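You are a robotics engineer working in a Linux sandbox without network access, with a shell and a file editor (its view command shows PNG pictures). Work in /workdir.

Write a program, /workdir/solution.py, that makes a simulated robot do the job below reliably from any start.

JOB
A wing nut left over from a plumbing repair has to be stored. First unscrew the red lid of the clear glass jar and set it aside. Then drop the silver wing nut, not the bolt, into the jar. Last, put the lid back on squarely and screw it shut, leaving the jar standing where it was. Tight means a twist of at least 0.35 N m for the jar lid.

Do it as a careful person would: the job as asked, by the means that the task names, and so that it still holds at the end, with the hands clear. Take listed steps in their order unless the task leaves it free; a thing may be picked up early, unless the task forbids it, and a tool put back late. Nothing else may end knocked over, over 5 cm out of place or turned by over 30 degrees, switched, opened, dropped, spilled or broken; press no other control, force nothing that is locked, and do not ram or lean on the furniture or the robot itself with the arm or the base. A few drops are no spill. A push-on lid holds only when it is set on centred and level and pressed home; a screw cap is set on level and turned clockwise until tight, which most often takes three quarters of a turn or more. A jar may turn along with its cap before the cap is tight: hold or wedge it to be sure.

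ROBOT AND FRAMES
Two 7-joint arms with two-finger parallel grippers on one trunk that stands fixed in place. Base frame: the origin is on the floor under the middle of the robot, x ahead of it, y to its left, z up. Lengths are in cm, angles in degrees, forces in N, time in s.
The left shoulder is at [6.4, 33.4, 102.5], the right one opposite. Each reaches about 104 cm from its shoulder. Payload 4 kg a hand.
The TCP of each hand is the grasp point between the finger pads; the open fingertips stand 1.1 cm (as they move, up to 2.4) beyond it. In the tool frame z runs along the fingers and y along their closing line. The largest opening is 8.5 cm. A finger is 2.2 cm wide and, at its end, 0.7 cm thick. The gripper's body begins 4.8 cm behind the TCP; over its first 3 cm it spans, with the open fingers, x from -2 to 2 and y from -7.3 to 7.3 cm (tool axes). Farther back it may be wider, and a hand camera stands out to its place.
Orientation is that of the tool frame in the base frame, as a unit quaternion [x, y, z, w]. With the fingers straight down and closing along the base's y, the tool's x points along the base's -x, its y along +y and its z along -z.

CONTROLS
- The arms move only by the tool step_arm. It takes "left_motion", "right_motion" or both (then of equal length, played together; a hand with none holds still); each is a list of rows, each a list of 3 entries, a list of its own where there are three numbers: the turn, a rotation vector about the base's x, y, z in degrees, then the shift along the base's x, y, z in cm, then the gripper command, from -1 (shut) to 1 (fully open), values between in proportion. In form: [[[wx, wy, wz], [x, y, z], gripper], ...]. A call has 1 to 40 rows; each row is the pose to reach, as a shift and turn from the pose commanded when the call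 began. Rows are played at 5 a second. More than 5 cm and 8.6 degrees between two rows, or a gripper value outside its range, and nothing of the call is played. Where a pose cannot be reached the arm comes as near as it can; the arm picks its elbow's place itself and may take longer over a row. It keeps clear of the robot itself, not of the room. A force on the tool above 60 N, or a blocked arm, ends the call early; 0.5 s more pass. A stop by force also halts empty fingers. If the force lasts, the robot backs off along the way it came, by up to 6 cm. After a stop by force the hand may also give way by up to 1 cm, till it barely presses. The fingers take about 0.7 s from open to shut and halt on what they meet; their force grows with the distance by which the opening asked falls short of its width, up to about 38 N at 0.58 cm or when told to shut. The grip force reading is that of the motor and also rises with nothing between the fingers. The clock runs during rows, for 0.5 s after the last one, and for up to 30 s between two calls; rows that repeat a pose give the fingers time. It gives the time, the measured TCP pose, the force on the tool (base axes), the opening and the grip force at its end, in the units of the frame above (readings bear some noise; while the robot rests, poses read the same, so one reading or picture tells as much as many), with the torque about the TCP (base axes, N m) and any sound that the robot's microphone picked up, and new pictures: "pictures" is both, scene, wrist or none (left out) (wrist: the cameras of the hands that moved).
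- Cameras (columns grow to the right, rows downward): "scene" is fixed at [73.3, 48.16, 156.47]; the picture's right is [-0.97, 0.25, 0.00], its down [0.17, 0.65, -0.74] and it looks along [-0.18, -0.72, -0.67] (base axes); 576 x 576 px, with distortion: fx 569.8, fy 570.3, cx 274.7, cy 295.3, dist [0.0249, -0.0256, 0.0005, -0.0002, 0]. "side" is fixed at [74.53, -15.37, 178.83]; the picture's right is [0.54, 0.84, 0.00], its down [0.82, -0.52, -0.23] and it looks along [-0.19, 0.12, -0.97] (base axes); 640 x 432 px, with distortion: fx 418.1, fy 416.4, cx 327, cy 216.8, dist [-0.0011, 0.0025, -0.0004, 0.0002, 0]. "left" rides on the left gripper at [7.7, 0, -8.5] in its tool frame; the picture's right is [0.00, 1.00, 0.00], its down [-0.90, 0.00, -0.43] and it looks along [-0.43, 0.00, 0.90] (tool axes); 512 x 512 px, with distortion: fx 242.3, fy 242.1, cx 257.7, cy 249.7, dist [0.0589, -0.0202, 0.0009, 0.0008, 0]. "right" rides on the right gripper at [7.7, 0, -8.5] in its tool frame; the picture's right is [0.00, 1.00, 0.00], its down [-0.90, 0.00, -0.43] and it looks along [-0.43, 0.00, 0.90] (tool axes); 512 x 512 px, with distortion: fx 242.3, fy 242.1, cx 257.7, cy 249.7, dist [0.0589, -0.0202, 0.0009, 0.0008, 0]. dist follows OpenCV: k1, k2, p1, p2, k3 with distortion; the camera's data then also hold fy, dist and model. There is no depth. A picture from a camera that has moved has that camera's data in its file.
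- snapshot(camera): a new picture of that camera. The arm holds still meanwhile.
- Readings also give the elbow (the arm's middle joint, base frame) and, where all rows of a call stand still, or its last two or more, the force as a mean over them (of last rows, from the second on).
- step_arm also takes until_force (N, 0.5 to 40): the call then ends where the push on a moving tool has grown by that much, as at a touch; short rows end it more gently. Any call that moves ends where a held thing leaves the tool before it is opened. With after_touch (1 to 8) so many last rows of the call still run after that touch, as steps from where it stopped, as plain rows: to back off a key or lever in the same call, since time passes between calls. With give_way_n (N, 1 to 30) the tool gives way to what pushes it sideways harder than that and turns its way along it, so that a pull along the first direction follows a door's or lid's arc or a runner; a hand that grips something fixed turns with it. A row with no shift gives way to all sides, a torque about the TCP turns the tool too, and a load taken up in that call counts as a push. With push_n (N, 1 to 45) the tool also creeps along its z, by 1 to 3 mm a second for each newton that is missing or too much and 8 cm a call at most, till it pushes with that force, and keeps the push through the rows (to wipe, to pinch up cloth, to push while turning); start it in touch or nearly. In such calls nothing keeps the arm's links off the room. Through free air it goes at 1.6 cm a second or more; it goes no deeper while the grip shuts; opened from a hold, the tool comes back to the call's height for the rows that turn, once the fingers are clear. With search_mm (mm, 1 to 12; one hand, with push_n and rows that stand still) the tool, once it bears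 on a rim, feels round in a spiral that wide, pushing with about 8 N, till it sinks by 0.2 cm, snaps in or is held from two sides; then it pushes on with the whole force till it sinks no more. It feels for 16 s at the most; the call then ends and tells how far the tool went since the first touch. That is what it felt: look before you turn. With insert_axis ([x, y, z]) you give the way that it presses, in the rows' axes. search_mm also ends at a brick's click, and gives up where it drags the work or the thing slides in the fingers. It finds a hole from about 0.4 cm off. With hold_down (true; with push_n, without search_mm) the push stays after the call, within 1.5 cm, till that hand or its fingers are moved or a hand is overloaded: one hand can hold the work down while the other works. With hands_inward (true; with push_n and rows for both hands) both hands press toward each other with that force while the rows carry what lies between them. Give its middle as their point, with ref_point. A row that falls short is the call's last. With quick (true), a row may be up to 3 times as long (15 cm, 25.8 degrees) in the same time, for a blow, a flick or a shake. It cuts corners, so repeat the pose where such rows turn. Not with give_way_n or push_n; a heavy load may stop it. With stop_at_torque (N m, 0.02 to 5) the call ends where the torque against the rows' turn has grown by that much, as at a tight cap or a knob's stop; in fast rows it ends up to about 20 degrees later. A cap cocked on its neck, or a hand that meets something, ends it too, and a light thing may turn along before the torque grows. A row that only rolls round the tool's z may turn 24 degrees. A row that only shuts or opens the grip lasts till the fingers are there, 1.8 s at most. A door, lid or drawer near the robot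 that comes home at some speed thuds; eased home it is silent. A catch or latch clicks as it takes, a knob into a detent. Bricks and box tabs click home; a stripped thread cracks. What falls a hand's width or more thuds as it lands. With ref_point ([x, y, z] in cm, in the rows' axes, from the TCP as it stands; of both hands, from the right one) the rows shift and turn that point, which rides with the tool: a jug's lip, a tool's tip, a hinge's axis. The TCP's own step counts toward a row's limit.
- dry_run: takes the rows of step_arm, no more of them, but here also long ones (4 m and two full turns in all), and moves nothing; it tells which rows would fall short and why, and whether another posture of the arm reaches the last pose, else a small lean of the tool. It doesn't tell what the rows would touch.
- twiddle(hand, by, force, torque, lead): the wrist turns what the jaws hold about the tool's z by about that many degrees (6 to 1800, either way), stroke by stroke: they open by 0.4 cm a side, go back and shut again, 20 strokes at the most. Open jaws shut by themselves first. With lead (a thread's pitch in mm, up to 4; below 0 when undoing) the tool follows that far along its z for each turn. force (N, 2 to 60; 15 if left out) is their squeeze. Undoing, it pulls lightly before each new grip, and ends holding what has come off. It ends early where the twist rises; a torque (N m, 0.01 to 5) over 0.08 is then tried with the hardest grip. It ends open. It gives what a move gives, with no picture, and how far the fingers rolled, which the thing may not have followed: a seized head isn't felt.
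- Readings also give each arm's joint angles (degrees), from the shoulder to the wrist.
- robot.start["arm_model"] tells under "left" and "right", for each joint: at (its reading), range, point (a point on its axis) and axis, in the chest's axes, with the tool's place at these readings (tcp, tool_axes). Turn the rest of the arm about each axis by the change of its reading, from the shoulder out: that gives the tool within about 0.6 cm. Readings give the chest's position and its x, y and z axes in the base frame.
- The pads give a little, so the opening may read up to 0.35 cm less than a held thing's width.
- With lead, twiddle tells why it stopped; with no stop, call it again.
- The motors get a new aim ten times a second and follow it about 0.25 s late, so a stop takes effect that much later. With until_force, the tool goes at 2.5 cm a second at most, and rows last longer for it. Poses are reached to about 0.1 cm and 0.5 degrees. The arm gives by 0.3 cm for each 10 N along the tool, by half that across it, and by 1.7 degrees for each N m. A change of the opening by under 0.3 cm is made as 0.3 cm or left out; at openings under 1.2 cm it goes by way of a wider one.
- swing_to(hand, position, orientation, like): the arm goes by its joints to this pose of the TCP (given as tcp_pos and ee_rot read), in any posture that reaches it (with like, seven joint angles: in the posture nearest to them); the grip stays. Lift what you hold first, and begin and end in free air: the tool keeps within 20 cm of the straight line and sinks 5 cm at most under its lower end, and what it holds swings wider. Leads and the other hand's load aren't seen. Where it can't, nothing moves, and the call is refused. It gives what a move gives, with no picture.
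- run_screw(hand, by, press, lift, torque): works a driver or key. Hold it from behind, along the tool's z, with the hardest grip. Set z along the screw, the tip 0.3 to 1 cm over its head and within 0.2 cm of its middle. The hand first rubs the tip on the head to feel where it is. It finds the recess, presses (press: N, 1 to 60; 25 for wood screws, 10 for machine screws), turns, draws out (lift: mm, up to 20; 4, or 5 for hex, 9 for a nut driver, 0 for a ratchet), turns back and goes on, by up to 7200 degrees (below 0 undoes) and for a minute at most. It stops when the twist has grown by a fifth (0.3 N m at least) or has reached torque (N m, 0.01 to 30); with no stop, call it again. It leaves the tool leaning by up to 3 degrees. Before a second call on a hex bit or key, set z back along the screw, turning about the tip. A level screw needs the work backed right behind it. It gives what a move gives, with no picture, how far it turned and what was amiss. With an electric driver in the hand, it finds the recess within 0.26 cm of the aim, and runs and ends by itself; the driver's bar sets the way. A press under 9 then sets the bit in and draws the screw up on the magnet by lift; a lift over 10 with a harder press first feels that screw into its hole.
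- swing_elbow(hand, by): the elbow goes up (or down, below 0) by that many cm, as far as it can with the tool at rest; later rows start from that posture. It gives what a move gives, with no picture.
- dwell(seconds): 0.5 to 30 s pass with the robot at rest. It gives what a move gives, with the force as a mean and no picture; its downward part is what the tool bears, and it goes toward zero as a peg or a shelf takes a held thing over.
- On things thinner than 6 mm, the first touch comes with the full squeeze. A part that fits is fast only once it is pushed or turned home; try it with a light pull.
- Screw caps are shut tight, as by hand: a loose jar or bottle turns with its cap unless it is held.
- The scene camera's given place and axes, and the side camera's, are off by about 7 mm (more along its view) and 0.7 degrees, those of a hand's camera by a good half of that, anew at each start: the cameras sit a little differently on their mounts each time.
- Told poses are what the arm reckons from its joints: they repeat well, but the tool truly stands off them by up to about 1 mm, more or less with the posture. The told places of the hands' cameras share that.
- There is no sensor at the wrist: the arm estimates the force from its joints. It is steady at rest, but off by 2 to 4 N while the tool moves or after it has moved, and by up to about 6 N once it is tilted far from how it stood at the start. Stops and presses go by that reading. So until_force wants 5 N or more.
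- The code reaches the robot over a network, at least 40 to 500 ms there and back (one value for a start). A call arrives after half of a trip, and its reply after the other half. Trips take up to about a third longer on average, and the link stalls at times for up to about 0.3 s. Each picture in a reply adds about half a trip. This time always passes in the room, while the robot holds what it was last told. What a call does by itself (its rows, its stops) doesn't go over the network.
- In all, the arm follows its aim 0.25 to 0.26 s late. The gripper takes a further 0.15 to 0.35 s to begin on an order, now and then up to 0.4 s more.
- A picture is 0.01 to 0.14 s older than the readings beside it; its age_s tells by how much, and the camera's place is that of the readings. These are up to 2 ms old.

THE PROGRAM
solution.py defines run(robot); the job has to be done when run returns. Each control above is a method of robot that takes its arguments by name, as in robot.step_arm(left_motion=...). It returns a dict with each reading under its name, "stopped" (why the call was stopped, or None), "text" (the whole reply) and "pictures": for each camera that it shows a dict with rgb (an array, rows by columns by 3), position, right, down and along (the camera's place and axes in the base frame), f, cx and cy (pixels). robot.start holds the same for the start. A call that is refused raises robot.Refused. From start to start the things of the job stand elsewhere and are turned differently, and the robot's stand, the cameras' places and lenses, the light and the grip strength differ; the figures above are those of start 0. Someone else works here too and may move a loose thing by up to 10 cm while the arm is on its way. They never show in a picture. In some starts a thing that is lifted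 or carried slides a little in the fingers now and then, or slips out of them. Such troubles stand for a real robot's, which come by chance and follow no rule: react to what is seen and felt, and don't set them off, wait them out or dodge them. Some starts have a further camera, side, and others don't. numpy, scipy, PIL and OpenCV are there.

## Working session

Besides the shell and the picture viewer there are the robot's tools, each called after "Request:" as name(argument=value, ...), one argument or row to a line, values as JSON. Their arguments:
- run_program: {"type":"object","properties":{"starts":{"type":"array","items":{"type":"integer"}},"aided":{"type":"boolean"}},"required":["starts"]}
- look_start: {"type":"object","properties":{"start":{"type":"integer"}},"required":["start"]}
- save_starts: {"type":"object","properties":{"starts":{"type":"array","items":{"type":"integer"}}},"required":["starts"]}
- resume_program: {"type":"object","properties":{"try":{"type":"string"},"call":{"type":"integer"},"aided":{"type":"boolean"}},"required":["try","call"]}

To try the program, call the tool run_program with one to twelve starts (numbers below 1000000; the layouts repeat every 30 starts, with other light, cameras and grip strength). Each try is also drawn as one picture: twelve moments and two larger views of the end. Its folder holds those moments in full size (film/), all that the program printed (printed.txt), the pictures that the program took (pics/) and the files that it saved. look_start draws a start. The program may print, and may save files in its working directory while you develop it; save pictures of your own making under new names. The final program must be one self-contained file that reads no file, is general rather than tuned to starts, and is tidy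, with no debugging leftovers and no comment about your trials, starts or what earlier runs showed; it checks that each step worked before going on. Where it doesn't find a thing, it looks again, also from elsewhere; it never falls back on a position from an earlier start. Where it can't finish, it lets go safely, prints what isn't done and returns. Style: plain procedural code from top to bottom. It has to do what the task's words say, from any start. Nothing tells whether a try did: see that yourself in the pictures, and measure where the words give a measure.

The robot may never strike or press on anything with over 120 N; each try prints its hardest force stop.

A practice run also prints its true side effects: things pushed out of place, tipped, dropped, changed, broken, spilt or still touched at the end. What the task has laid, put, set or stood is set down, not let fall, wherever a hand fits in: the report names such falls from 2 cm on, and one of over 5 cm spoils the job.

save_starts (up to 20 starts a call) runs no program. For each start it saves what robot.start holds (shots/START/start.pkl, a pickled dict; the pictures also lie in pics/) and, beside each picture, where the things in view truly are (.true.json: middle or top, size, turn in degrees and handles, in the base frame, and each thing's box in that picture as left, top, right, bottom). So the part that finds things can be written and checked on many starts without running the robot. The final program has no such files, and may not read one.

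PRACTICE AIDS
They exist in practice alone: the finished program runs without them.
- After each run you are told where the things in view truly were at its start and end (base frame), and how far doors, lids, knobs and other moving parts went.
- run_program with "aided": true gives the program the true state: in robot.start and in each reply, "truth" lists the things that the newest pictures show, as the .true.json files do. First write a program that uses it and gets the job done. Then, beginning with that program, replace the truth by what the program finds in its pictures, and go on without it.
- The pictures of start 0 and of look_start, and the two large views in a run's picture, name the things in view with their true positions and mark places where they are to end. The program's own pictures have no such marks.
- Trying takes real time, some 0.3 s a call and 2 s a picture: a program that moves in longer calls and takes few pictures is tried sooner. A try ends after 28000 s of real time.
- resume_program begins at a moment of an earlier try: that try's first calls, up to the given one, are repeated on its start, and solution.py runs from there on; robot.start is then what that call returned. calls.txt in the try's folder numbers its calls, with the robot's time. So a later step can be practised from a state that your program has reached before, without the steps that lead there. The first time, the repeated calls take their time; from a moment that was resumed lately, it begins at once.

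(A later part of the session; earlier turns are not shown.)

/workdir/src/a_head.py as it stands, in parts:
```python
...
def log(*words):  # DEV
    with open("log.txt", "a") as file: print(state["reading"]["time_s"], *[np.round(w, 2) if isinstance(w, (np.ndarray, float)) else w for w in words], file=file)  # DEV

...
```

```bash
cd /workdir; cat > dev/show.sh <<'E'
#!/bin/bash
# show.sh RUNDIR [from-pattern [to-pattern]]  (no moves)
f=/workdir/runs/$1/log.txt
sed -e 's/array(//g; s/np.float64//g; s/  */ /g' $f | awk -v a="${2:-STEP}" -v b="${3:-NEVER}" '$0~a{p=1} p&&$0~b{exit} p' | awk '!/truth/{print; next} {t=$0; sub(/^[0-9.]+ /,"",t); if(t!=l)print; l=t}' | cut -c1-${W:-210}
E
chmod +x dev/show.sh; dev/show.sh 013_start0 STEP 'STEP drop' | grep -v 'fingers' | sed 's/ F \[[^]]*\] Tz [-0-9.]* [-0-9.]*//' 
```

```text
0.0 STEP find the jar and the nut
10.2 swing left [ 56.01 3.98 112.03] [ 45. 14. 6. 89. 24. 46. -44.] None
11.1 move left [ 56. 4. 112.] miss [ 0.01 0. -0.01] op 8.52 J [ 45 14 6 89 24 46 -43] 
11.1 truth left [('jar', [85.2, -13.6, 84.9], 163.0, 0), ('nut', [69.1, -12.9, 81.0], 167.0, 0), ('lid', [85.2, -13.6, 89.4], 162.0, 0)]
12.9 move left [ 61.67 2.38 107.99] miss [-0.02 0.02 -0.03] op 8.52 J [ 39 27 5 73 15 55 -36] 
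12.9 survey jar [ 85.52 -13.65 79.73] top [ 58.77 -47.9 ] [100.77 18.1 ] parts [([ 69.3, -12.9]), 1.03), ([72.1, 6. ]), 0.08)]
12.9 STEP take hold of the jar
12.9 travel gap 2.5 height 107.96
16.3 move left [ 48. 30. 107.96] miss [-0.02 0.02 0.07] op 8.52 J [13 4 9 98 0 63 -4] 
17.3 move left [ 48. 30. 105.73] miss [-0.02 -0.02 -0.05] op 8.52 J [ 13 5 9 101 0 59 -4] 
25.9 swing right [ 62.04 -15.04 111.73] [ 6. 14. -4. 129. 21. -42. -12.] None
28.1 move right [ 62.04 -15.03 111.73] miss [0. 0. 0.] op 8.52 J [ 6 14 -4 129 21 -42 -12] 
28.1 take_jar side 15 0.0
30.6 move right [ 81.65 -14.69 96.93] miss [ 0.01 -0.01 -0.07] op 8.52 J [ 13 49 1 101 3 -48 -2] 
30.6 truth right [('jar', [85.2, -13.6, 84.9], 163.0, 0), ('nut', [69.1, -12.9, 81.0], 167.0, 0), ('lid', [85.2, -13.6, 89.4], 162.0, 0)]
32.2 see_jar right [ 85.4 -13.12 79.73] ([ 0.32, 0.05, 0.02, 0. , -0. , -0. ]), [(71, 72)])
34.7 move right [ 80.68 -11.41 96.33] miss [0.08 0.01 0.04] op 8.52 J [ 31 51 16 101 -11 -49 22] 
37.2 move right [ 82.41 -17.84 95.85] miss [-0.11 0.08 0.02] op 8.52 J [ -2 52 -12 100 17 -49 -28] 
39.2 move right [ 81.29 -13.63 96.92] miss [-0.01 -0.01 -0.08] op 8.52 J [ 39 52 26 98 -26 -41 -4] 
41.1 move right [ 81.56 -14.68 96.92] miss [ 0.07 -0.06 0.02] op 8.52 J [ 19 49 10 101 5 -49 -10] 
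41.1 calibrate right [ 85.26 -13.34 89.92] ([-0.15, -0.22, 0.09, 0. , -0. , 0.06, 0.13, -0.2 , -0.14,
 0.77, -0.14, -0.02]), [(41, 42), (41, 41), (72, 72), (71, 72)])
43.0 move right [ 85.26 -13.34 93.02] miss [0.01 0.03 0.03] op 8.52 J [ 19 56 10 92 4 -46 -10] 
44.6 see_jar right [ 85.38 -13.34 79.82] ([ 0.19, 0.05, -0. , -0. , -0. , -0.18]), [(55, 55)])
45.9 move right [ 85.38 -13.34 92.02] miss [ 0.05 -0.09 0.03] op 8.52 J [ 19 57 9 92 4 -47 -10] 
49.6 move right [ 85.38 -13.34 85.02] miss [-0.01 0.08 -0.05] op 8.52 J [ 19 66 9 90 2 -53 -10] 
49.6 close_on_jar [ 85.56 -13.3 79.82] [ 85.37 -13.26 84.97] ([ 0.17, 0.04, -0.01, -0. , 0. , -0.16]), [(47, 47)])
51.1 move right [ 85.56 -13.3 85.02] miss [-0.07 0.01 0.02] op 8.52 J [ 19 66 9 90 2 -53 -9] 
53.2 work spot ([63.56509301, 10.09767982, 79.82123389]), 15) 5.75
53.2 bring_jar [63.57 10.1 79.82] 15 2.8
56.7 move right [ 85.5 -13.33 87.89] miss [-0.04 -0.01 -0.04] op 7.12 J [ 19 62 9 91 2 -51 -9] 
61.9 move right [63.57 10.1 87.82] miss [ 0.06 0.03 -0.05] op 7.12 J [ 54 59 5 104 -40 -62 8] 
65.1 move right [63.63 10.13 84.52] miss [0.03 0.02 0.55] op 7.12 J [ 54 62 4 103 -39 -64 6] stopped in row 11 (right hand): the force on the tool changed by as much as was ask
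66.6 truth right [('jar', [63.4, 10.0, 84.9], 164.0, 0), ('nut', [69.1, -12.9, 81.0], 167.0, 0), ('lid', [63.4, 10.0, 89.4], 164.0, 0)]
66.6 close_on_jar [63.69 10.28 79.82] [63.66 10.15 85.07] ([ 0.06, 0.15, -0.01, -0. , 0. , -0.13]), [(47, 47)])
67.9 move right [63.69 10.28 85.02] miss [-0.02 -0.04 0.02] op 8.52 J [ 54 63 5 103 -39 -64 6] 
70.1 STEP unscrew the lid
70.1 travel gap 2.5 height 105.68
73.5 move left [ 63.69 10.28 105.68] miss [-0.02 0.07 0.11] op 8.52 J [ 23 48 7 32 -5 101 -34] 
75.0 move left [63.69 10.28 95.42] miss [ 0. -0.05 -0.05] op 8.52 J [ 24 47 7 52 -5 81 -34] 
75.0 truth left [('jar', [63.4, 10.1, 84.9], 164.0, 0), ('nut', [69.1, -12.9, 81.0], 167.0, 0), ('lid', [63.4, 10.1, 89.4], 164.0, 0)]
76.9 see_jar left [63.75 10.27 79.82] ([ 0.19, 0.06, 0.4 , -0. , 0. , 0.07]), [(68, 72)])
81.3 move left [63.75 10.27 93.82] miss [-0.04 -0. 0.02] op 0.0 J [ 24 48 7 53 -5 80 -33] 
84.1 move left [63.75 10.27 90.82] miss [ 0.02 -0.04 1.73] op 0.0 J [ 24 48 7 54 -5 78 -33] stopped in row 10 (left hand): the force on the tool changed by as much as was asked; t
84.1 touch table 80.05
85.3 move left [63.75 10.27 95.65] miss [0. 0.07 0.08] op 0.0 J [ 24 47 7 51 -5 82 -34] 
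89.1 move left [63.71 10.3 95.69] miss [-0.02 0.02 -0.09] op 8.52 J [ 28 47 16 52 -12 82 -75] 
91.4 move left [63.74 10.32 95.69] miss [-0.01 0.08 0.01] op 8.52 J [ 24 47 7 51 -5 82 -34] 
93.7 move left [63.77 10.31 95.69] miss [-0. -0.12 0.07] op 8.52 J [21 48 -3 50 2 82 7] 
93.7 calibrate left [63.47 10.06 90.15] ([-0.27, -0.21, 0. , -0. , 0. , 0.17, 0.09, 0.35, 0.22,
 -0.52, -0.01, -0.01]), [(70, 72), (70, 72), (68, 72)])
95.2 move left [63.47 10.06 92.65] miss [ 0.02 -0. -0.07] op 8.52 J [20 48 -3 55 2 77 7] 
97.0 move left [63.47 10.06 90.65] miss [0.01 0.03 0.03] op 8.52 J [20 49 -3 57 2 74 7] 
99.4 move left [63.47 10.06 90.65] miss [0.01 0.02 0.05] op 7.64 J [20 49 -3 57 2 74 7] 
106.3 move left [63.47 10.06 90.73] miss [-0.02 -0.05 0.03] op 6.12 J [ 29 49 17 58 -13 75 -74] 
111.3 move left [63.47 10.06 90.73] miss [ 0.09 0.01 -0.09] op 7.6 J [20 49 -4 56 2 75 7] 
116.4 move left [63.47 10.06 90.8 ] miss [ 0.04 0.04 -0.05] op 6.04 J [ 29 49 16 58 -13 74 -74] 
121.1 move left [63.47 10.06 90.8 ] miss [-0. -0. 0.06] op 7.64 J [20 49 -4 57 3 74 7] 
126.2 move left [63.47 10.06 90.88] miss [0.01 0.05 0.09] op 6.12 J [ 28 49 16 58 -13 75 -75] 
130.7 move left [63.47 10.06 90.88] miss [-0.02 -0.08 0.06] op 7.6 J [20 49 -4 57 4 74 6] 
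136.1 move left [63.47 10.06 90.95] miss [ 0.02 0.02 -0.02] op 6.04 J [ 28 49 16 58 -12 75 -75] 
138.2 move left [63.47 10.06 92.45] miss [-0. -0.04 0.01] op 6.04 J [ 28 48 16 56 -12 77 -75] 
138.2 STEP set the lid aside
138.2 lid spot 1.0 ([66.21509301, -2.15232018, 80.05002398]), -60)
138.2 travel gap 2.5 height 98.46
139.5 move left [63.47 10.02 98.46] miss [-0.06 0.02 -0.08] op 6.04 J [ 28 46 16 48 -12 86 -76] 
143.4 move left [66.22 -2.15 98.46] miss [0.02 0.05 0.01] op 6.04 J [28 53 -6 35 5 83 28] 
145.3 move left [66.22 -2.15 84.55] miss [ 0.09 -0.05 0.14] op 6.04 J [29 67 -6 30 5 84 28] 
148.4 move left [66.22 -2.15 81.25] miss [ 0.02 -0.05 0.73] op 6.04 J [29 68 -6 33 5 79 28] stopped in row 12 (left hand): the force on the tool changed by as much as was asked;
151.1 move left [66.22 -2.15 87.05] miss [ 0.03 -0.05 0.02] op 8.52 J [29 66 -6 28 5 86 29] 
151.1 truth left [('jar', [63.4, 10.1, 84.9], 164.0, 0), ('nut', [69.1, -12.9, 81.0], 167.0, 0), ('lid', [66.1, -2.1, 80.7], 45.0, 0)]
152.7 see_lid [66.11 -2.09 81.54] ([-0.02, 0.06, -0.01, -0. , -0. , -0.57]), [(53, 72)])
```

View /workdir/runs/013_start0/film.png

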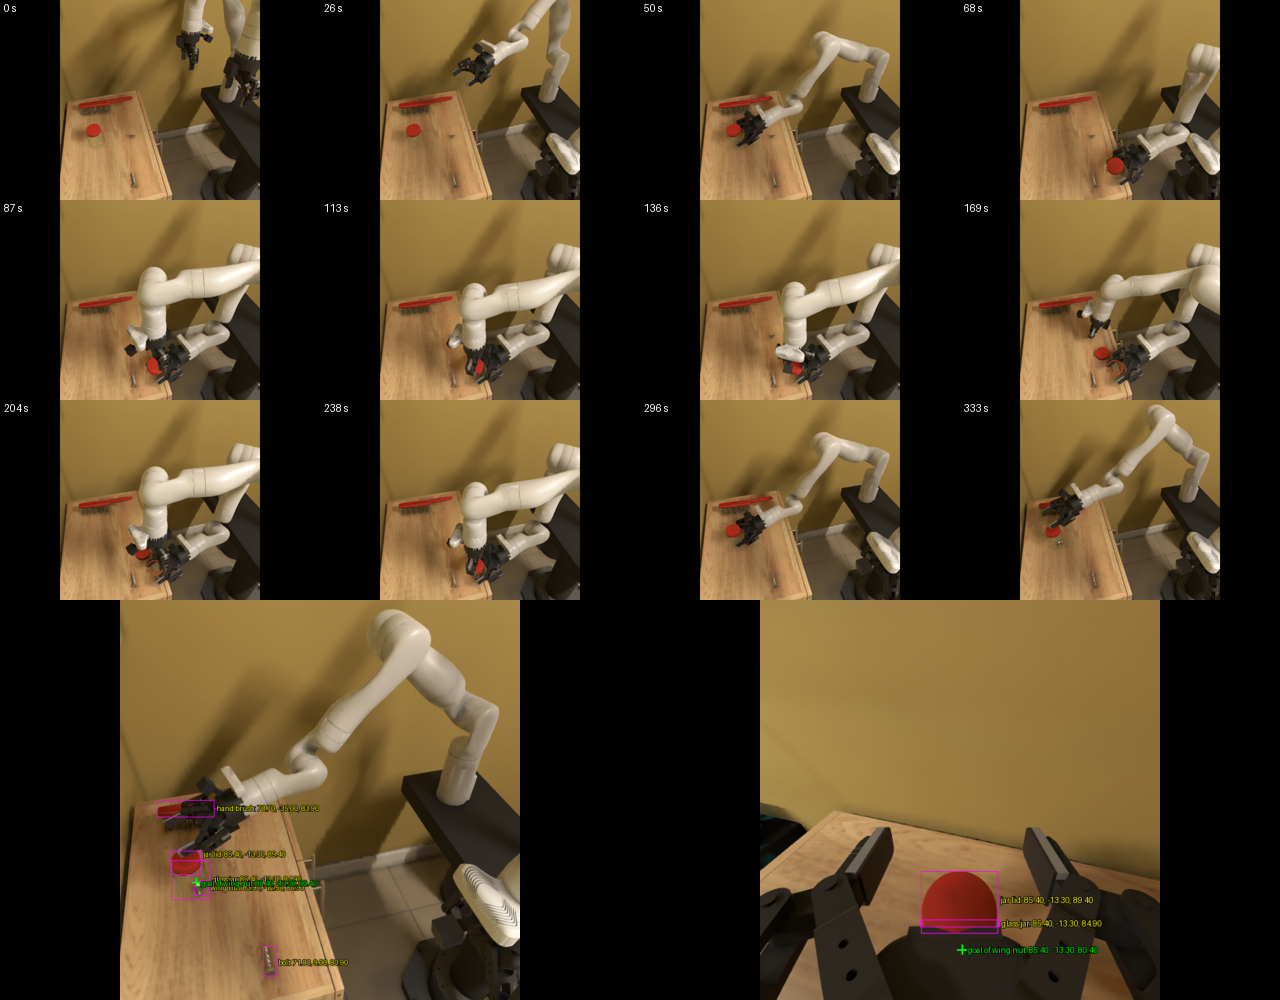

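```bash
cd /workdir && wc -l src/*.py && cat src/a_head.py src/b_camera.py src/c_lid.py
```

```text
   64 src/a_head.py
   81 src/b_camera.py
  125 src/c_lid.py
  102 src/d_top.py
  217 src/e_model.py
  126 src/f_move.py
  188 src/g_jar.py
  190 src/h_lid.py
   97 src/i_nut.py
   15 src/j_run.py
 1205 total
"""Store a wing nut in a screw-top glass jar.

The right hand holds the jar from the side, and brings it within reach of the left hand if need be.
The left hand unscrews the lid, sets it aside, fetches the nut and screws the lid back on.
Lengths are in cm, angles in degrees, forces in N and twists in N m, all in the base frame.
"""
import cv2
import numpy as np
from scipy.optimize import least_squares
from scipy.spatial.distance import cdist
from scipy.spatial.transform import Rotation

# Sizes of the things.
JAR_RADIUS, JAR_HEIGHT, CLOSED_HEIGHT = 3.6, 9.8, 10.1
LID_RADIUS, LID_HEIGHT, THREAD_PITCH = 3.05, 1.5, 0.3
COLLAR_RADIUS, COLLAR_LEVEL = 3.02, 8.45
HUB_HEIGHT, HUB_RING = 0.9, 0.47
BRUSH_HEIGHT = 7.8
# The cabinet's top, its distance from the walls behind it and to its right, and the ledge that overhangs it.
TOP_SIZE = np.array([42.0, 66.0])
BACK_GAP, SIDE_GAP, LEDGE_DEPTH, LEDGE_HEIGHT = 1.5, 15.0, 8.5, 38.0
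# The robot.
SHOULDER = {"left": np.array([6.4, 33.4, 102.5]), "right": np.array([6.4, -33.4, 102.5])}
UPPER_ARM, FOREARM, WRIST_LENGTH, LONGEST_SPAN = 42.1, 31.4, 30.9, 72.3
FULL_OPENING, CAMERA_PLACE = 8.5, [7.7, 0.0, -8.5]
# How the right hand holds the jar.
HOLD_HEIGHT, HOLD_TILT = 5.2, 78.0
# How the left hand works: its TCP over the lid, the angle of one stroke, its opening round the nut.
LID_GRIP, STROKE, NUT_OPENING = 0.5, 90.0, 4.5

UP = np.array([0.0, 0.0, 1.0])
NO_BALLS = np.zeros((0, 4))

state = {}  # the robot: latest readings, grip commands, camera corrections and what the hands hold
world = {}  # what has been seen so far

def log(*words):  # DEV
    with open("log.txt", "a") as file: print(state["reading"]["time_s"], *[np.round(w, 2) if isinstance(w, (np.ndarray, float)) else w for w in words], file=file)  # DEV

def unit(vector):
    return np.asarray(vector, float) / np.linalg.norm(vector)


def heading(angle):
    return np.array([np.cos(np.radians(angle)), np.sin(np.radians(angle)), 0.0])


def bearing(vector):
    return float(np.degrees(np.arctan2(vector[1], vector[0])))


def about(axis, angle):
    return Rotation.from_rotvec(unit(axis) * np.radians(angle))


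def angle_between(a, b):
    return float(np.degrees(np.arccos(np.clip(unit(a) @ unit(b), -1, 1))))


def apart(a, b):
    """Horizontal distance."""
    return float(np.hypot(a[0] - b[0], a[1] - b[1]))


# ---------------------------------------------------------------- cameras

def mount(picture, correction=None):
    """Place and axes (rows: right, down, along) of a picture's camera, with its mounting error taken out."""
    if correction is None:
        correction = state["correction"].get(picture["camera"], np.zeros(6))
    axes = np.array([picture["right"], picture["down"], picture["along"]], float)
    place = np.asarray(picture["position"], float) + correction[:3] @ axes
    return place, Rotation.from_rotvec(np.radians(correction[3:])).as_matrix() @ axes


def project(picture, points, correction=None):
    place, axes = mount(picture, correction)
    local = (np.asarray(points, float) - place) @ axes.T
    depth = np.maximum(local[..., 2], 0.01)
    x, y = np.clip(local[..., 0] / depth, -1.5, 1.5), np.clip(local[..., 1] / depth, -1.5, 1.5)
    k1, k2, p1, p2, k3 = picture.get("dist", np.zeros(5))
    r2 = x * x + y * y
    radial = 1 + r2 * (k1 + r2 * (k2 + r2 * k3))
    u = x * radial + 2 * p1 * x * y + p2 * (r2 + 2 * x * x)
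    v = y * radial + p1 * (r2 + 2 * y * y) + 2 * p2 * x * y
    return np.stack([picture["cx"] + picture["f"] * u, picture["cy"] + picture.get("fy", picture["f"]) * v], -1)


def sight_line(picture, pixel):
    lens = np.array([[picture["f"], 0, picture["cx"]], [0, picture.get("fy", picture["f"]), picture["cy"]], [0, 0, 1]])
    dist = np.asarray(picture.get("dist", np.zeros(5)), float)
    x, y = cv2.undistortPoints(np.array([[pixel]], float), lens, dist)[0, 0]
    return unit(np.array([x, y, 1.0]) @ mount(picture)[1])


def in_picture(picture, pixels, margin=2):
    rows, columns = picture["rgb"].shape[:2]
    return ((pixels >= margin) & (pixels <= np.array([columns, rows]) - 1 - margin)).all(-1)


def sample(image, pixels):
    pixels = pixels.astype(np.float32)
    return cv2.remap(image, pixels[..., 0], pixels[..., 1], cv2.INTER_LINEAR, borderMode=cv2.BORDER_REPLICATE)


def level_grid(low, high, height, cell):
    x, y = np.meshgrid(np.arange(low[0], high[0], cell), np.arange(low[1], high[1], cell), indexing="ij")
    return np.stack([x, y, np.full_like(x, height)], -1)


def from_above(picture, grid):
    """The picture redrawn on a level grid, and where it covers that grid."""
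    pixels = project(picture, grid)
    return sample(picture["rgb"], pixels), in_picture(picture, pixels)


def hidden(picture, grid, balls):
    """Where balls (rows of x, y, z, radius) hide the grid from the camera."""
    place = mount(picture)[0]
    rays = grid[::3, ::3] - place
    rays /= np.linalg.norm(rays, axis=-1, keepdims=True)
    covered = np.zeros(rays.shape[:2], bool)
    for ball in balls:
        distance = np.linalg.norm(ball[:3] - place)
        if distance > ball[3] + 1:
            covered |= rays @ (ball[:3] - place) > np.sqrt(distance ** 2 - ball[3] ** 2)
    return covered.repeat(3, 0).repeat(3, 1)[:grid.shape[0], :grid.shape[1]]


def blur(image, sigma):
    return cv2.GaussianBlur(image, (0, 0), sigma)


def disc(radius):
    return cv2.getStructuringElement(cv2.MORPH_ELLIPSE, (2 * radius + 1, 2 * radius + 1))


def shrink(mask, radius):
    return cv2.erode(mask.astype(np.uint8), disc(radius)) > 0


def grow(mask, radius):
    return cv2.dilate(mask.astype(np.uint8), disc(radius)) > 0


# ---------------------------------------------------------------- seeing the lid

def redness(rgb):
    """Positive on red and pink; about zero on grey and on wood, whether lit or in shadow."""
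    return rgb.astype(np.float32) @ np.array([1, -2, 1], np.float32)


def red_mask(rgb):
    smooth = blur(rgb.astype(np.float32), 1.0)
    return redness(smooth) > 14 + 0.07 * smooth.sum(-1)


def rim(centre, radius, axis=UP, count=72):
    across = unit(np.cross(axis, [0.31, 0.95, 0.0]))
    angles = np.linspace(0, 2 * np.pi, count, endpoint=False)[:, None]
    return centre + radius * (np.cos(angles) * across + np.sin(angles) * np.cross(axis, across))


def lid_outline(picture, top, axis=UP):
    points = np.vstack([rim(top, LID_RADIUS, axis), rim(top - LID_HEIGHT * axis, LID_RADIUS, axis)])
    return cv2.convexHull(project(picture, points).astype(np.float32))


def spot_lid(picture, top_height=None):
    """Rough middle of the lid's top: the red patch that best has the lid's outline, or None."""
    mask = cv2.morphologyEx(red_mask(picture["rgb"]).astype(np.uint8), cv2.MORPH_OPEN, disc(2))
    place = mount(picture)[0]
    best, best_match = None, 0.8
    for contour in cv2.findContours(mask, cv2.RETR_EXTERNAL, cv2.CHAIN_APPROX_NONE)[0]:
        hull = cv2.convexHull(contour.astype(np.float32))
        moments = cv2.moments(hull)
        if moments["m00"] < 120 or not in_picture(picture, hull, 1).all():
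            continue
        ray = sight_line(picture, (moments["m10"] / moments["m00"], moments["m01"] / moments["m00"]))
        if ray[2] > -0.1:
            continue
        reach = 40.0
        for _ in range(3):
            outline = lid_outline(picture, place + reach * ray + UP * LID_HEIGHT / 2)
            reach *= np.sqrt(cv2.contourArea(outline) / moments["m00"])
        if top_height is not None:
            reach = (top_height - LID_HEIGHT / 2 - place[2]) / ray[2]
        top = place + reach * ray + UP * LID_HEIGHT / 2
        outline = lid_outline(picture, top)
        shared = cv2.intersectConvexConvex(outline, hull)[0]
        match = shared / (cv2.contourArea(outline) + moments["m00"] - shared)
        solid = cv2.countNonZero(mask & cv2.fillConvexPoly(np.zeros_like(mask), hull.astype(np.int32), 1))
        if match > best_match and solid > 0.7 * moments["m00"] and 5 < reach < 160:
            best, best_match = top, match
    return best


def red_edges(picture, top, axis, radius, height, span):
    """Points of a red cylinder's outline (radial vector, depth under the top) with the edges seen near them."""
    place = mount(picture)[0]
    radial = rim(np.zeros(3), 1.0, axis)
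    towards = place - top - radius * radial
    facing = (radial * towards).sum(1) > 0
    steep = unit(place - top) @ axis > 0.8 or height == 0
    if (place - top) @ axis < 0.3:
        return np.zeros((0, 3)), np.zeros(0), np.zeros((0, 2)), np.zeros((0, 2))
    radial, depth = radial[~facing | steep], np.where(facing, height, 0.0)[~facing | steep]
    points = top + radius * radial - depth[:, None] * axis
    pixels = project(picture, points)
    tangent = project(picture, points + 0.05 * np.cross(axis, radial)) - pixels
    normal = tangent[:, ::-1] * [1, -1] / (np.linalg.norm(tangent, axis=1, keepdims=True) + 1e-9)
    normal *= np.sign(((project(picture, points + 0.05 * radial) - pixels) * normal).sum(1, keepdims=True))
    reach = 3 + span * picture["f"] / np.linalg.norm(place - top)
    offsets = np.arange(-reach, reach, 0.25)
    profile = sample(blur(redness(picture["rgb"]), 0.8), pixels[:, None] + offsets[:, None] * normal[:, None])
    fall = profile[:, :-12] - profile[:, 12:]
    strongest = fall.max(1, keepdims=True)
    peak = fall.argmax(1)[:, None]
    weight = np.maximum(fall - 0.6 * strongest, 0) * (np.abs(np.arange(fall.shape[1]) - peak) < 12) + 1e-9
    edges = pixels + normal * ((weight * offsets[6:-6]).sum(1) / weight.sum(1))[:, None]
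    inner = np.take_along_axis(profile, peak, 1)[:, 0]
    good = (strongest[:, 0] > 14) & (inner > 14) & in_picture(picture, edges, 4)
    return radial[good], depth[good], edges[good], normal[good]


def fit_red(pictures, top, slack=(3.0, 0.02, 0.01), axis=UP, radius=LID_RADIUS, height=LID_HEIGHT, calibrate=None):
    """Fit the lid (or the jar's red collar) to its edges in the pictures; gives (top, axis) or None.

    slack says how far it may lie from the guess: sideways, in height and in tilt. With calibrate, that
    camera's mounting error is fitted as well, which takes pictures from several sides.
    """
    spread = np.array([slack[0], slack[0], slack[1], slack[2], slack[2], 0.3] + [0.4] * 6 * bool(calibrate))
    guess = np.zeros(len(spread))
    if calibrate:
        guess[6:] = state["correction"][calibrate]
    kept = dict(state["correction"])

    def turned(values):
        return Rotation.from_rotvec(np.radians([values[3], values[4], 0.0])).as_matrix()

    def misses(values, found, tilt):
        change = turned(values) @ tilt.T
        errors = []
        for picture, (radial, depth, edges, normal) in zip(pictures, found):
            points = top + values[:3] + radius * radial @ change.T - depth[:, None] * (turned(values) @ axis)
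            pixels = project(picture, points, values[6:] if picture["camera"] == calibrate else None)
            errors.append(((edges - pixels) * normal).sum(1) - values[5])
        return np.concatenate(errors)

    def cost(values, found, tilt):
        errors = misses(values, found, tilt)
        return np.r_[np.sign(errors) * np.sqrt(np.log1p(errors ** 2)), values / spread]

    for span in (1.3, 0.7, 0.3, 0.15):
        tilt = turned(guess)
        found = [red_edges(picture, top + guess[:3], tilt @ axis, radius, height, span) for picture in pictures]
        if min(len(edges[0]) for edges in found) < 12:
            state["correction"] = kept
            return None
        guess = least_squares(cost, guess, args=(found, tilt), x_scale=spread, max_nfev=30).x
        if calibrate:
            state["correction"][calibrate] = guess[6:]
    close = np.split(np.abs(misses(guess, found, tilt)) < 1.3, np.cumsum([len(edges[0]) for edges in found])[:-1])
    state["fit"] = (guess.round(2), [(int(c.sum()), len(c)) for c in close])  # DEV
    if any(hits.sum() < max(16, 0.6 * len(hits)) for hits in close):
        state["correction"] = kept
        return None
    return top + guess[:3], turned(guess) @ axis
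```

```bash
cd /workdir && cat src/d_top.py src/e_model.py
```

```text
# ---------------------------------------------------------------- seeing the cabinet's top and what lies on it

def find_top(pictures, foot):
    """Corners (low, high) of the cabinet's top: the bright rectangle round the jar's foot."""
    cell = 0.25
    size = np.round(TOP_SIZE / cell).astype(int)
    grid = level_grid(foot[:2] - TOP_SIZE, foot[:2] + TOP_SIZE, foot[2], cell)
    rise = np.zeros((2,) + grid.shape[:2], np.float32)
    for picture in pictures:
        image, seen = from_above(picture, grid)
        tone = np.log(blur(image[..., 0].astype(np.float32), 0.8) + 10)
        for way in (0, 1):
            rise[way] += np.tanh((np.roll(tone, -2, way) - np.roll(tone, 2, way)) / 0.3) * shrink(seen, 3)
    ends, sides = np.cumsum(rise[0], 1), np.cumsum(rise[1], 0)
    ends, sides = ends[:, size[1]:] - ends[:, :-size[1]], sides[size[0]:] - sides[:-size[0]]
    score = ends[:-size[0]] - ends[size[0]:] + sides[:, :-size[1]] - sides[:, size[1]:]
    low = grid[np.unravel_index(score.argmax(), score.shape)][:2]
    state["top_score"] = score.max() / len(pictures) / (2 * size.sum())  # DEV
    return low, low + TOP_SIZE


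def find_brush(picture):
    """Balls round the tall red thing that isn't the lid."""
    grid = level_grid(world["low"], world["high"], world["table"] + BRUSH_HEIGHT - 1, 0.3)
    image, seen = from_above(picture, grid)
    red = shrink(red_mask(image) & seen & ~hidden(picture, grid, jar_balls(world["jar"]) + [0, 0, 0, 1.5]), 1)
    tops = grid[::4, ::4][red[::4, ::4]]
    return np.vstack([balls_at(tops - UP * depth, 1.3) for depth in (0.0, 2.4, 4.8)])


def top_view(picture, cell, low, high):
    """A grid at the height of small parts, the picture's log colours on it, and where nothing stands in the way."""
    grid = level_grid(low, high, world["table"] + HUB_HEIGHT, cell)
    image, seen = from_above(picture, grid)
    covers = np.vstack([picture["arms"], world["brush"], jar_balls(world["jar"])]) + [0, 0, 0, 0.5]
    seen &= ~hidden(picture, grid, covers) & ~grow(red_mask(image), round(0.6 / cell))
    return grid, np.log(image.astype(np.float32) + 8), seen


def dips(values, length):
    """How far each cell lies under its surroundings, for hollows shorter than length in every direction."""
    slant = np.eye(length * 5 // 7 | 1)
    lines = [np.ones((1, length)), np.ones((length, 1)), slant, slant[::-1]]
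    return np.min([cv2.morphologyEx(values, cv2.MORPH_CLOSE, line.astype(np.uint8)) for line in lines], 0) - values


def note_parts(picture):
    """Bring the list of small metal parts up to date wherever this picture shows the top; likeliest nut first."""
    cell = 0.15
    grid, tone, seen = top_view(picture, cell, world["low"] + [1.5, 0.7], world["high"] - 0.7)
    seen = shrink(seen, 3)
    detail = blur(np.abs(blur(tone[..., 2], 0.8) - blur(tone[..., 2], 3.0)) * seen, 2.0)
    for line in ((1, 67), (67, 1)):  # edges, joints and grain run on for longer than any part
        detail -= cv2.morphologyEx(detail, cv2.MORPH_OPEN, np.ones(line, np.uint8))
    darkness = dips(blur(tone.mean(-1), 1.2), 15) * seen
    count, labels = cv2.connectedComponents((detail > 0.04).astype(np.uint8))
    fresh = []
    for label in range(1, count):
        inside = labels == label
        cells, dark = grid[inside], darkness[inside]
        width, length = sorted(cv2.minAreaRect(cells[:, :2].astype(np.float32))[1])
        if len(cells) * cell ** 2 > 1.2 and width > 0.9 and length < 14 and dark.max() > 0.2:
            fresh.append({"at": cells[dark.argmax()], "middle": cells.mean(0), "length": length,
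                          "balls": balls_at(grid[::4, ::4][inside[::4, ::4]], 1.0),
                          "promise": dark.max() - 0.2 * np.clip(length - 5.0, 0, 1.5)})
    plain = grid[shrink(seen, 12)]
    kept = [part for part in world["parts"] if all(apart(part["middle"], new["middle"]) > 2.0 for new in fresh)
            and not (np.abs(plain - part["at"])[:, :2].max(1) < cell).any()]
    world["parts"] = sorted(kept + fresh, key=lambda part: -part["promise"])


def find_hub(picture, near):
    """Middle of a standing nut (a black hole in a grey ring) close to a given place, or None."""
    cell = 0.05
    grid, tone, seen = top_view(picture, cell, near[:2] - 2.5, near[:2] + 2.5)
    light, colour = blur(tone.mean(-1), 1.5), blur(tone[..., 0] - tone[..., 2], 1.5)
    offsets = np.round(rim(np.zeros(3), HUB_RING / cell, count=12)[:, :2]).astype(int)
    ring_light = np.sort([np.roll(light, offset, (0, 1)) for offset in offsets], 0)[2]
    ring_colour = np.sort([np.roll(colour, offset, (0, 1)) for offset in offsets], 0)[-3]
    hole = blur((ring_light - blur(light, 2.0)) * seen, 1.5)[10:-10, 10:-10]
    at = tuple(np.add(np.unravel_index(hole.argmax(), hole.shape), 10))
    greyness = 1 - ring_colour[at] / max(np.median(colour), 0.2)
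    state["hub"] = (round(float(hole.max()), 2), round(float(greyness), 2))  # DEV
    return grid[at] if hole.max() > 0.5 and hole.max() + greyness > 0.95 else None


def wing_direction(picture, hub):
    """Bearing of a standing nut's wings, which show as two thin ridges on either side of the hub."""
    tone = np.log(blur(picture["rgb"].astype(np.float32), 0.6) + 8)
    radii = np.linspace(0.8, 1.8, 11)[:, None, None]
    across = np.arange(-7, 8)[:, None] * 0.05
    sides = []
    for angle in range(0, 360, 3):
        points = hub + radii * heading(angle) + across * heading(angle + 90) + UP * 0.65 * (radii - 0.7)
        profile = sample(tone, project(picture, points))
        left, middle, right = profile[:, :-10], profile[:, 5:-5], profile[:, 10:]
        ridge = np.abs(2 * middle - left - right) - np.abs(left - right)
        sides.append(np.sqrt(np.maximum(ridge, 0).mean(-1).max(-1)).mean())
    both = np.multiply(sides[:60], sides[60:])
    return 3.0 * (both + np.roll(both, 1) + np.roll(both, -1)).argmax()


# ---------------------------------------------------------------- reach and room: arms and things as balls

def frame(azimuth, tilt=0.0):
    """Tool orientation: fingers leaning from straight down towards the azimuth, camera on the upper side."""
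    return Rotation.from_euler("ZYZ", [azimuth, 180 - tilt, 180], degrees=True)


def fingertip(width):
    """How far the fingertips stand beyond the TCP at this opening."""
    return float(np.interp(width, [1.2, 4.2, 6.1, FULL_OPENING], [2.4, 2.15, 1.8, 1.1]))


def wrist_and_elbow(hand, position, rotation):
    wrist = position - rotation.apply([0, 0, WRIST_LENGTH])
    span = wrist - SHOULDER[hand]
    length = np.linalg.norm(span)
    along = min((UPPER_ARM ** 2 - FOREARM ** 2 + length ** 2) / (2 * length), UPPER_ARM)
    upward = unit(UP - span * span[2] / length ** 2)
    return wrist, SHOULDER[hand] + span * along / length + upward * np.sqrt(UPPER_ARM ** 2 - along ** 2)


def spare_reach(hand, position, rotation):
    """Roughly how many cm a pose lies inside the arm's working range; negative outside it."""
    wrist, elbow = wrist_and_elbow(hand, position, rotation)
    span = np.linalg.norm(wrist - SHOULDER[hand])
    bend = angle_between(wrist - elbow, rotation.apply(UP))
    return min(LONGEST_SPAN - span, span - 26, wrist[0] - 20, (114 - bend) / 2, (bend - 10) / 2)


def leaned(position, rotation):
    """The left hand's orientation, leant away from its shoulder just enough to reach a position with ease."""
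    axis = np.cross(position - SHOULDER["left"], UP)
    leans = [about(axis, angle) * rotation for angle in range(0, 61, 3)]
    spare = np.minimum([spare_reach("left", position, lean) for lean in leans], 1.0)
    return leans[int(spare.argmax())]


def balls_at(centres, radius):
    centres = np.reshape(centres, (-1, 3))
    return np.c_[centres, np.full(len(centres), radius)]


def arm_balls(hand, position, rotation, width=FULL_OPENING, load=NO_BALLS):
    """The hand with its camera, its load (given in the tool's frame) and the forearm."""
    finger, knuckle, tip = width / 2 + 0.4, 3.0 + 0.26 * width, fingertip(width)
    half = [[0, finger, tip - 0.6, 1.0], [0, finger + 0.2, tip - 2.2, 1.2], [0, knuckle - 0.3, -3.6, 1.9],
            [0, knuckle, -6.6, 2.2], [0, 2.2, -7.6, 2.6], [-4.1, 1.2, -9.6, 1.4], [8.1, 0.7, -9.9, 2.1],
            [5.8, 2.6, -15.3, 2.4]]
    middle = [[4.6, 0, -11.2, 2.0], [0, 0, -11.5, 3.8]] + [[0, 0, z, 4.6] for z in (-16.5, -21, -26)]
    balls = np.vstack([half, np.multiply(half, [1, -1, 1, 1]), middle, load])
    balls[:, :3] = position + rotation.apply(balls[:, :3])
    return np.vstack([balls, balls_at(np.linspace(*wrist_and_elbow(hand, position, rotation), 7), 5.0)])


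def jar_balls(foot):
    return balls_at(foot + np.outer([1.5, 4.5, 7.3], UP), 3.9)


def lid_balls(top):
    return balls_at(np.vstack([rim(top, 2.3, count=10), top]) - UP * LID_HEIGHT / 2, 1.0)


def clutter(but=None):
    """All that lies on the top besides the jar, leaving out the small part (or the lid) at a given place."""
    things = [(part["at"], part["balls"]) for part in world["parts"]]
    if world["lid"] is not None:
        things.append((world["lid"], lid_balls(world["lid"])))
    return np.vstack([world["brush"]] + [balls for at, balls in things if but is None or apart(at, but) > 1.5])


def room(balls, obstacles):
    """Smallest gap from some balls to the obstacles, the walls and the ledge."""
    x, y, z, radius = balls.T
    back, side = world["high"][0], world["low"][1]
    ledge = np.hypot(np.maximum(back - LEDGE_DEPTH - x, 0), np.maximum(world["table"] + LEDGE_HEIGHT - z, 0))
    gaps = np.min([back + BACK_GAP - x, y - side + SIDE_GAP, ledge], 0)
    if len(obstacles):
        gaps = np.minimum(gaps, (cdist(balls[:, :3], obstacles[:, :3]) - obstacles[:, 3]).min(1))
    return float((gaps - radius).min())


def edge_distance(place):
    return float(min((place[:2] - world["low"]).min(), (world["high"] - place[:2]).min()))


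def between(start, end, count):
    """Poses on the straight way from one pose to another."""
    spin = (end[1] * start[1].inv()).as_rotvec()
    return [(start[0] + part * (end[0] - start[0]), Rotation.from_rotvec(part * spin) * start[1])
            for part in np.linspace(0, 1, count)]


# ---------------------------------------------------------------- choosing places and grips

def lack(value, wanted, least):
    """A cost that is nil from the wanted value up, and prohibitive under the least."""
    return 3 * (max(wanted - value, 0) / (wanted - least)) ** 2 + 50 * (value < least)


def cheapest(options, further_cost):
    """The (cost, option) that is least once further_cost, which is slow to work out, has been added."""
    best = (np.inf, None)
    for cost, option in sorted(options, key=lambda entry: entry[0]):
        if cost >= min(best[0], 50):
            break
        cost += further_cost(*option)
        if cost < best[0]:
            best = (cost, option)
    return best


def hold_pose(foot, azimuth):
    return foot + UP * HOLD_HEIGHT, frame(azimuth, HOLD_TILT)


def holder_balls(foot, azimuth):
    return np.vstack([jar_balls(foot), arm_balls("right", *hold_pose(foot, azimuth))])


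def hold_cost(foot, azimuth):
    position, rotation = hold_pose(foot, azimuth)
    spare = min(spare_reach("right", position + shift, rotation) for shift in (0, 12 * UP - 4 * heading(azimuth)))
    gap = room(arm_balls("right", position, rotation), clutter())
    return lack(spare, 6, 0) + lack(gap, 2.0, -0.3) + abs(azimuth - 15) / 40


def carry_lift(foot, azimuth, goal, goal_azimuth):
    """How high to carry the jar: just off the top if the way is free, else over the small things; None if barred."""
    way = [holder_balls(foot + part * (goal - foot), azimuth + part * (goal_azimuth - azimuth))
           for part in np.linspace(0, 1, 3 + int(apart(foot, goal) / 2.5))]
    if min(room(balls + [0, 0, 0.8, 0], clutter()) for balls in way) > 0.8:
        return 0.8
    gaps = [room(balls + [0, 0, 2.8, 0], world["brush"]) for balls in way]
    return 2.8 if min(gaps) >= min(gaps[0], gaps[-1], 1.0) - 0.3 else None


def pinch_pose(middle, azimuth, tilt, width):
    """Pose from which the fingers, shut to this width, take a low thing by their tips and just miss the top."""
    rotation = frame(azimuth, tilt)
    position = middle - rotation.apply([-0.7 * min(tilt / 45, 1), 0, fingertip(width) - 0.4])
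    position[2] = world["table"] + 0.3 - rotation.apply([-1.1, 0, fingertip(width)])[2]
    return position, rotation


def choose_pinch(middle, width, opened, obstacles, long_way=None):
    """Cost and (azimuth, tilt) of the best grip on a low thing; the fingers shut across its long way, if it has one."""
    outward = bearing(middle - SHOULDER["left"])
    options = []
    for azimuth in outward + np.arange(-90, 91, 10):
        skew = 0 if long_way is None else abs((azimuth - long_way + 90) % 180 - 90)
        for tilt in range(0, 61, 5):
            position, rotation = pinch_pose(middle, azimuth, tilt, width)
            spare = min(spare_reach("left", position + UP * lift, rotation) for lift in (0, 4))
            cost = lack(spare, 2, 0) + lack(-skew, -10, -60) + tilt / 30 + abs(azimuth - outward) / 180
            options.append((cost, (azimuth, tilt)))
    return cheapest(options, lambda azimuth, tilt: lack(
        room(arm_balls("left", *pinch_pose(middle, azimuth, tilt, width), opened), obstacles), 2.5, 0))


def free_spots(height, rim_radius):
    """Places on the top that the left hand can work on from straight above at this height, with their costs."""
    grid = level_grid(world["low"] + rim_radius + 1.2, world["high"], world["table"], 1.6).reshape(-1, 3)
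    grid[:, 1] += world["high"][1] - rim_radius - 1.2 - grid[:, 1].max()
    return [(spot_cost(spot, height, rim_radius), spot) for spot in grid]


def spot_cost(spot, height, rim_radius):
    return lack(spare_reach("left", spot + UP * height, frame(0)), 2.5, 0) + lack(edge_distance(spot) - rim_radius, 5, 1)


def choose_lid_spot(foot, azimuth, spots):
    """Cost and (place, hand's azimuth) for setting the lid aside while the jar is held at foot."""
    obstacles = np.vstack([clutter(), holder_balls(foot, azimuth)])
    options = [(cost + apart(spot, foot) / 40 + lack(apart(spot, world["nut"]), 12, 6.5), (spot,))
               for cost, spot in spots if cost < 50 and apart(spot, foot) > 8]
    yaws = {}

    def crowding(spot):
        top = spot + UP * LID_HEIGHT
        gap = min(room(lid_balls(top), obstacles), room(arm_balls("left", top + 12 * UP, frame(0)), NO_BALLS))
        if gap < 1:
            return 50
        cost, yaws[tuple(spot)] = min((lack(min(gap, room(arm_balls("left", top + 0.5 * UP, frame(yaw)), obstacles)), 4, 1)
                                       + abs(yaw) / 200, yaw) for yaw in range(-80, 81, 20))
        return cost

    cost, option = cheapest(options, crowding)
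    return (cost, (option[0], yaws[tuple(option[0])])) if cost < 50 else (50, None)


def choose_work_spot(foot, azimuth):
    """Where the jar should stand, and from which side it is held, so that the left hand gets at it and at the nut."""
    nut, height = world["nut"], CLOSED_HEIGHT + 2.4
    outward = bearing(nut - SHOULDER["left"])
    at_nut = np.vstack([arm_balls("left", nut + UP, leaned(nut + UP, frame(outward + turn)), 4.5) for turn in (-45, 45)])
    lid_spots = free_spots(LID_HEIGHT + 1, LID_RADIUS)
    options = [(spot_cost(foot, height, JAR_RADIUS) + lack(apart(foot, nut), 15, 6), (foot, azimuth))]
    for cost, spot in free_spots(height, JAR_RADIUS):
        cost += 1.0 + apart(spot, foot) / 25 + lack(apart(spot, nut), 15, 6)
        options += [(cost + abs(side - 15) / 40, (spot, side)) for side in range(-30, 46, 15)]

    def crowding(spot, side):
        balls = holder_balls(spot, side)
        cost = hold_cost(spot, side) - abs(side - 15) / 40 + lack(room(balls, at_nut), 3, -4)
        cost += lack(room(arm_balls("left", spot + UP * (height + 4), frame(side)), NO_BALLS), 5, 1)
        if cost < 50 and spot is not foot:
            cost += lack(room(jar_balls(spot), clutter()), 3, 0.8)
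            cost += {0.8: 0, 2.8: 0.7, None: 50}[carry_lift(foot, azimuth, spot, side)]
        if cost < 50 and world["lid"] is None:
            cost += max(choose_lid_spot(spot, side, lid_spots)[0] - 1, 0)
        return cost

    cost, option = cheapest(options, crowding)
    state["work_cost"] = cost  # DEV
    return option if cost < 50 else None
```

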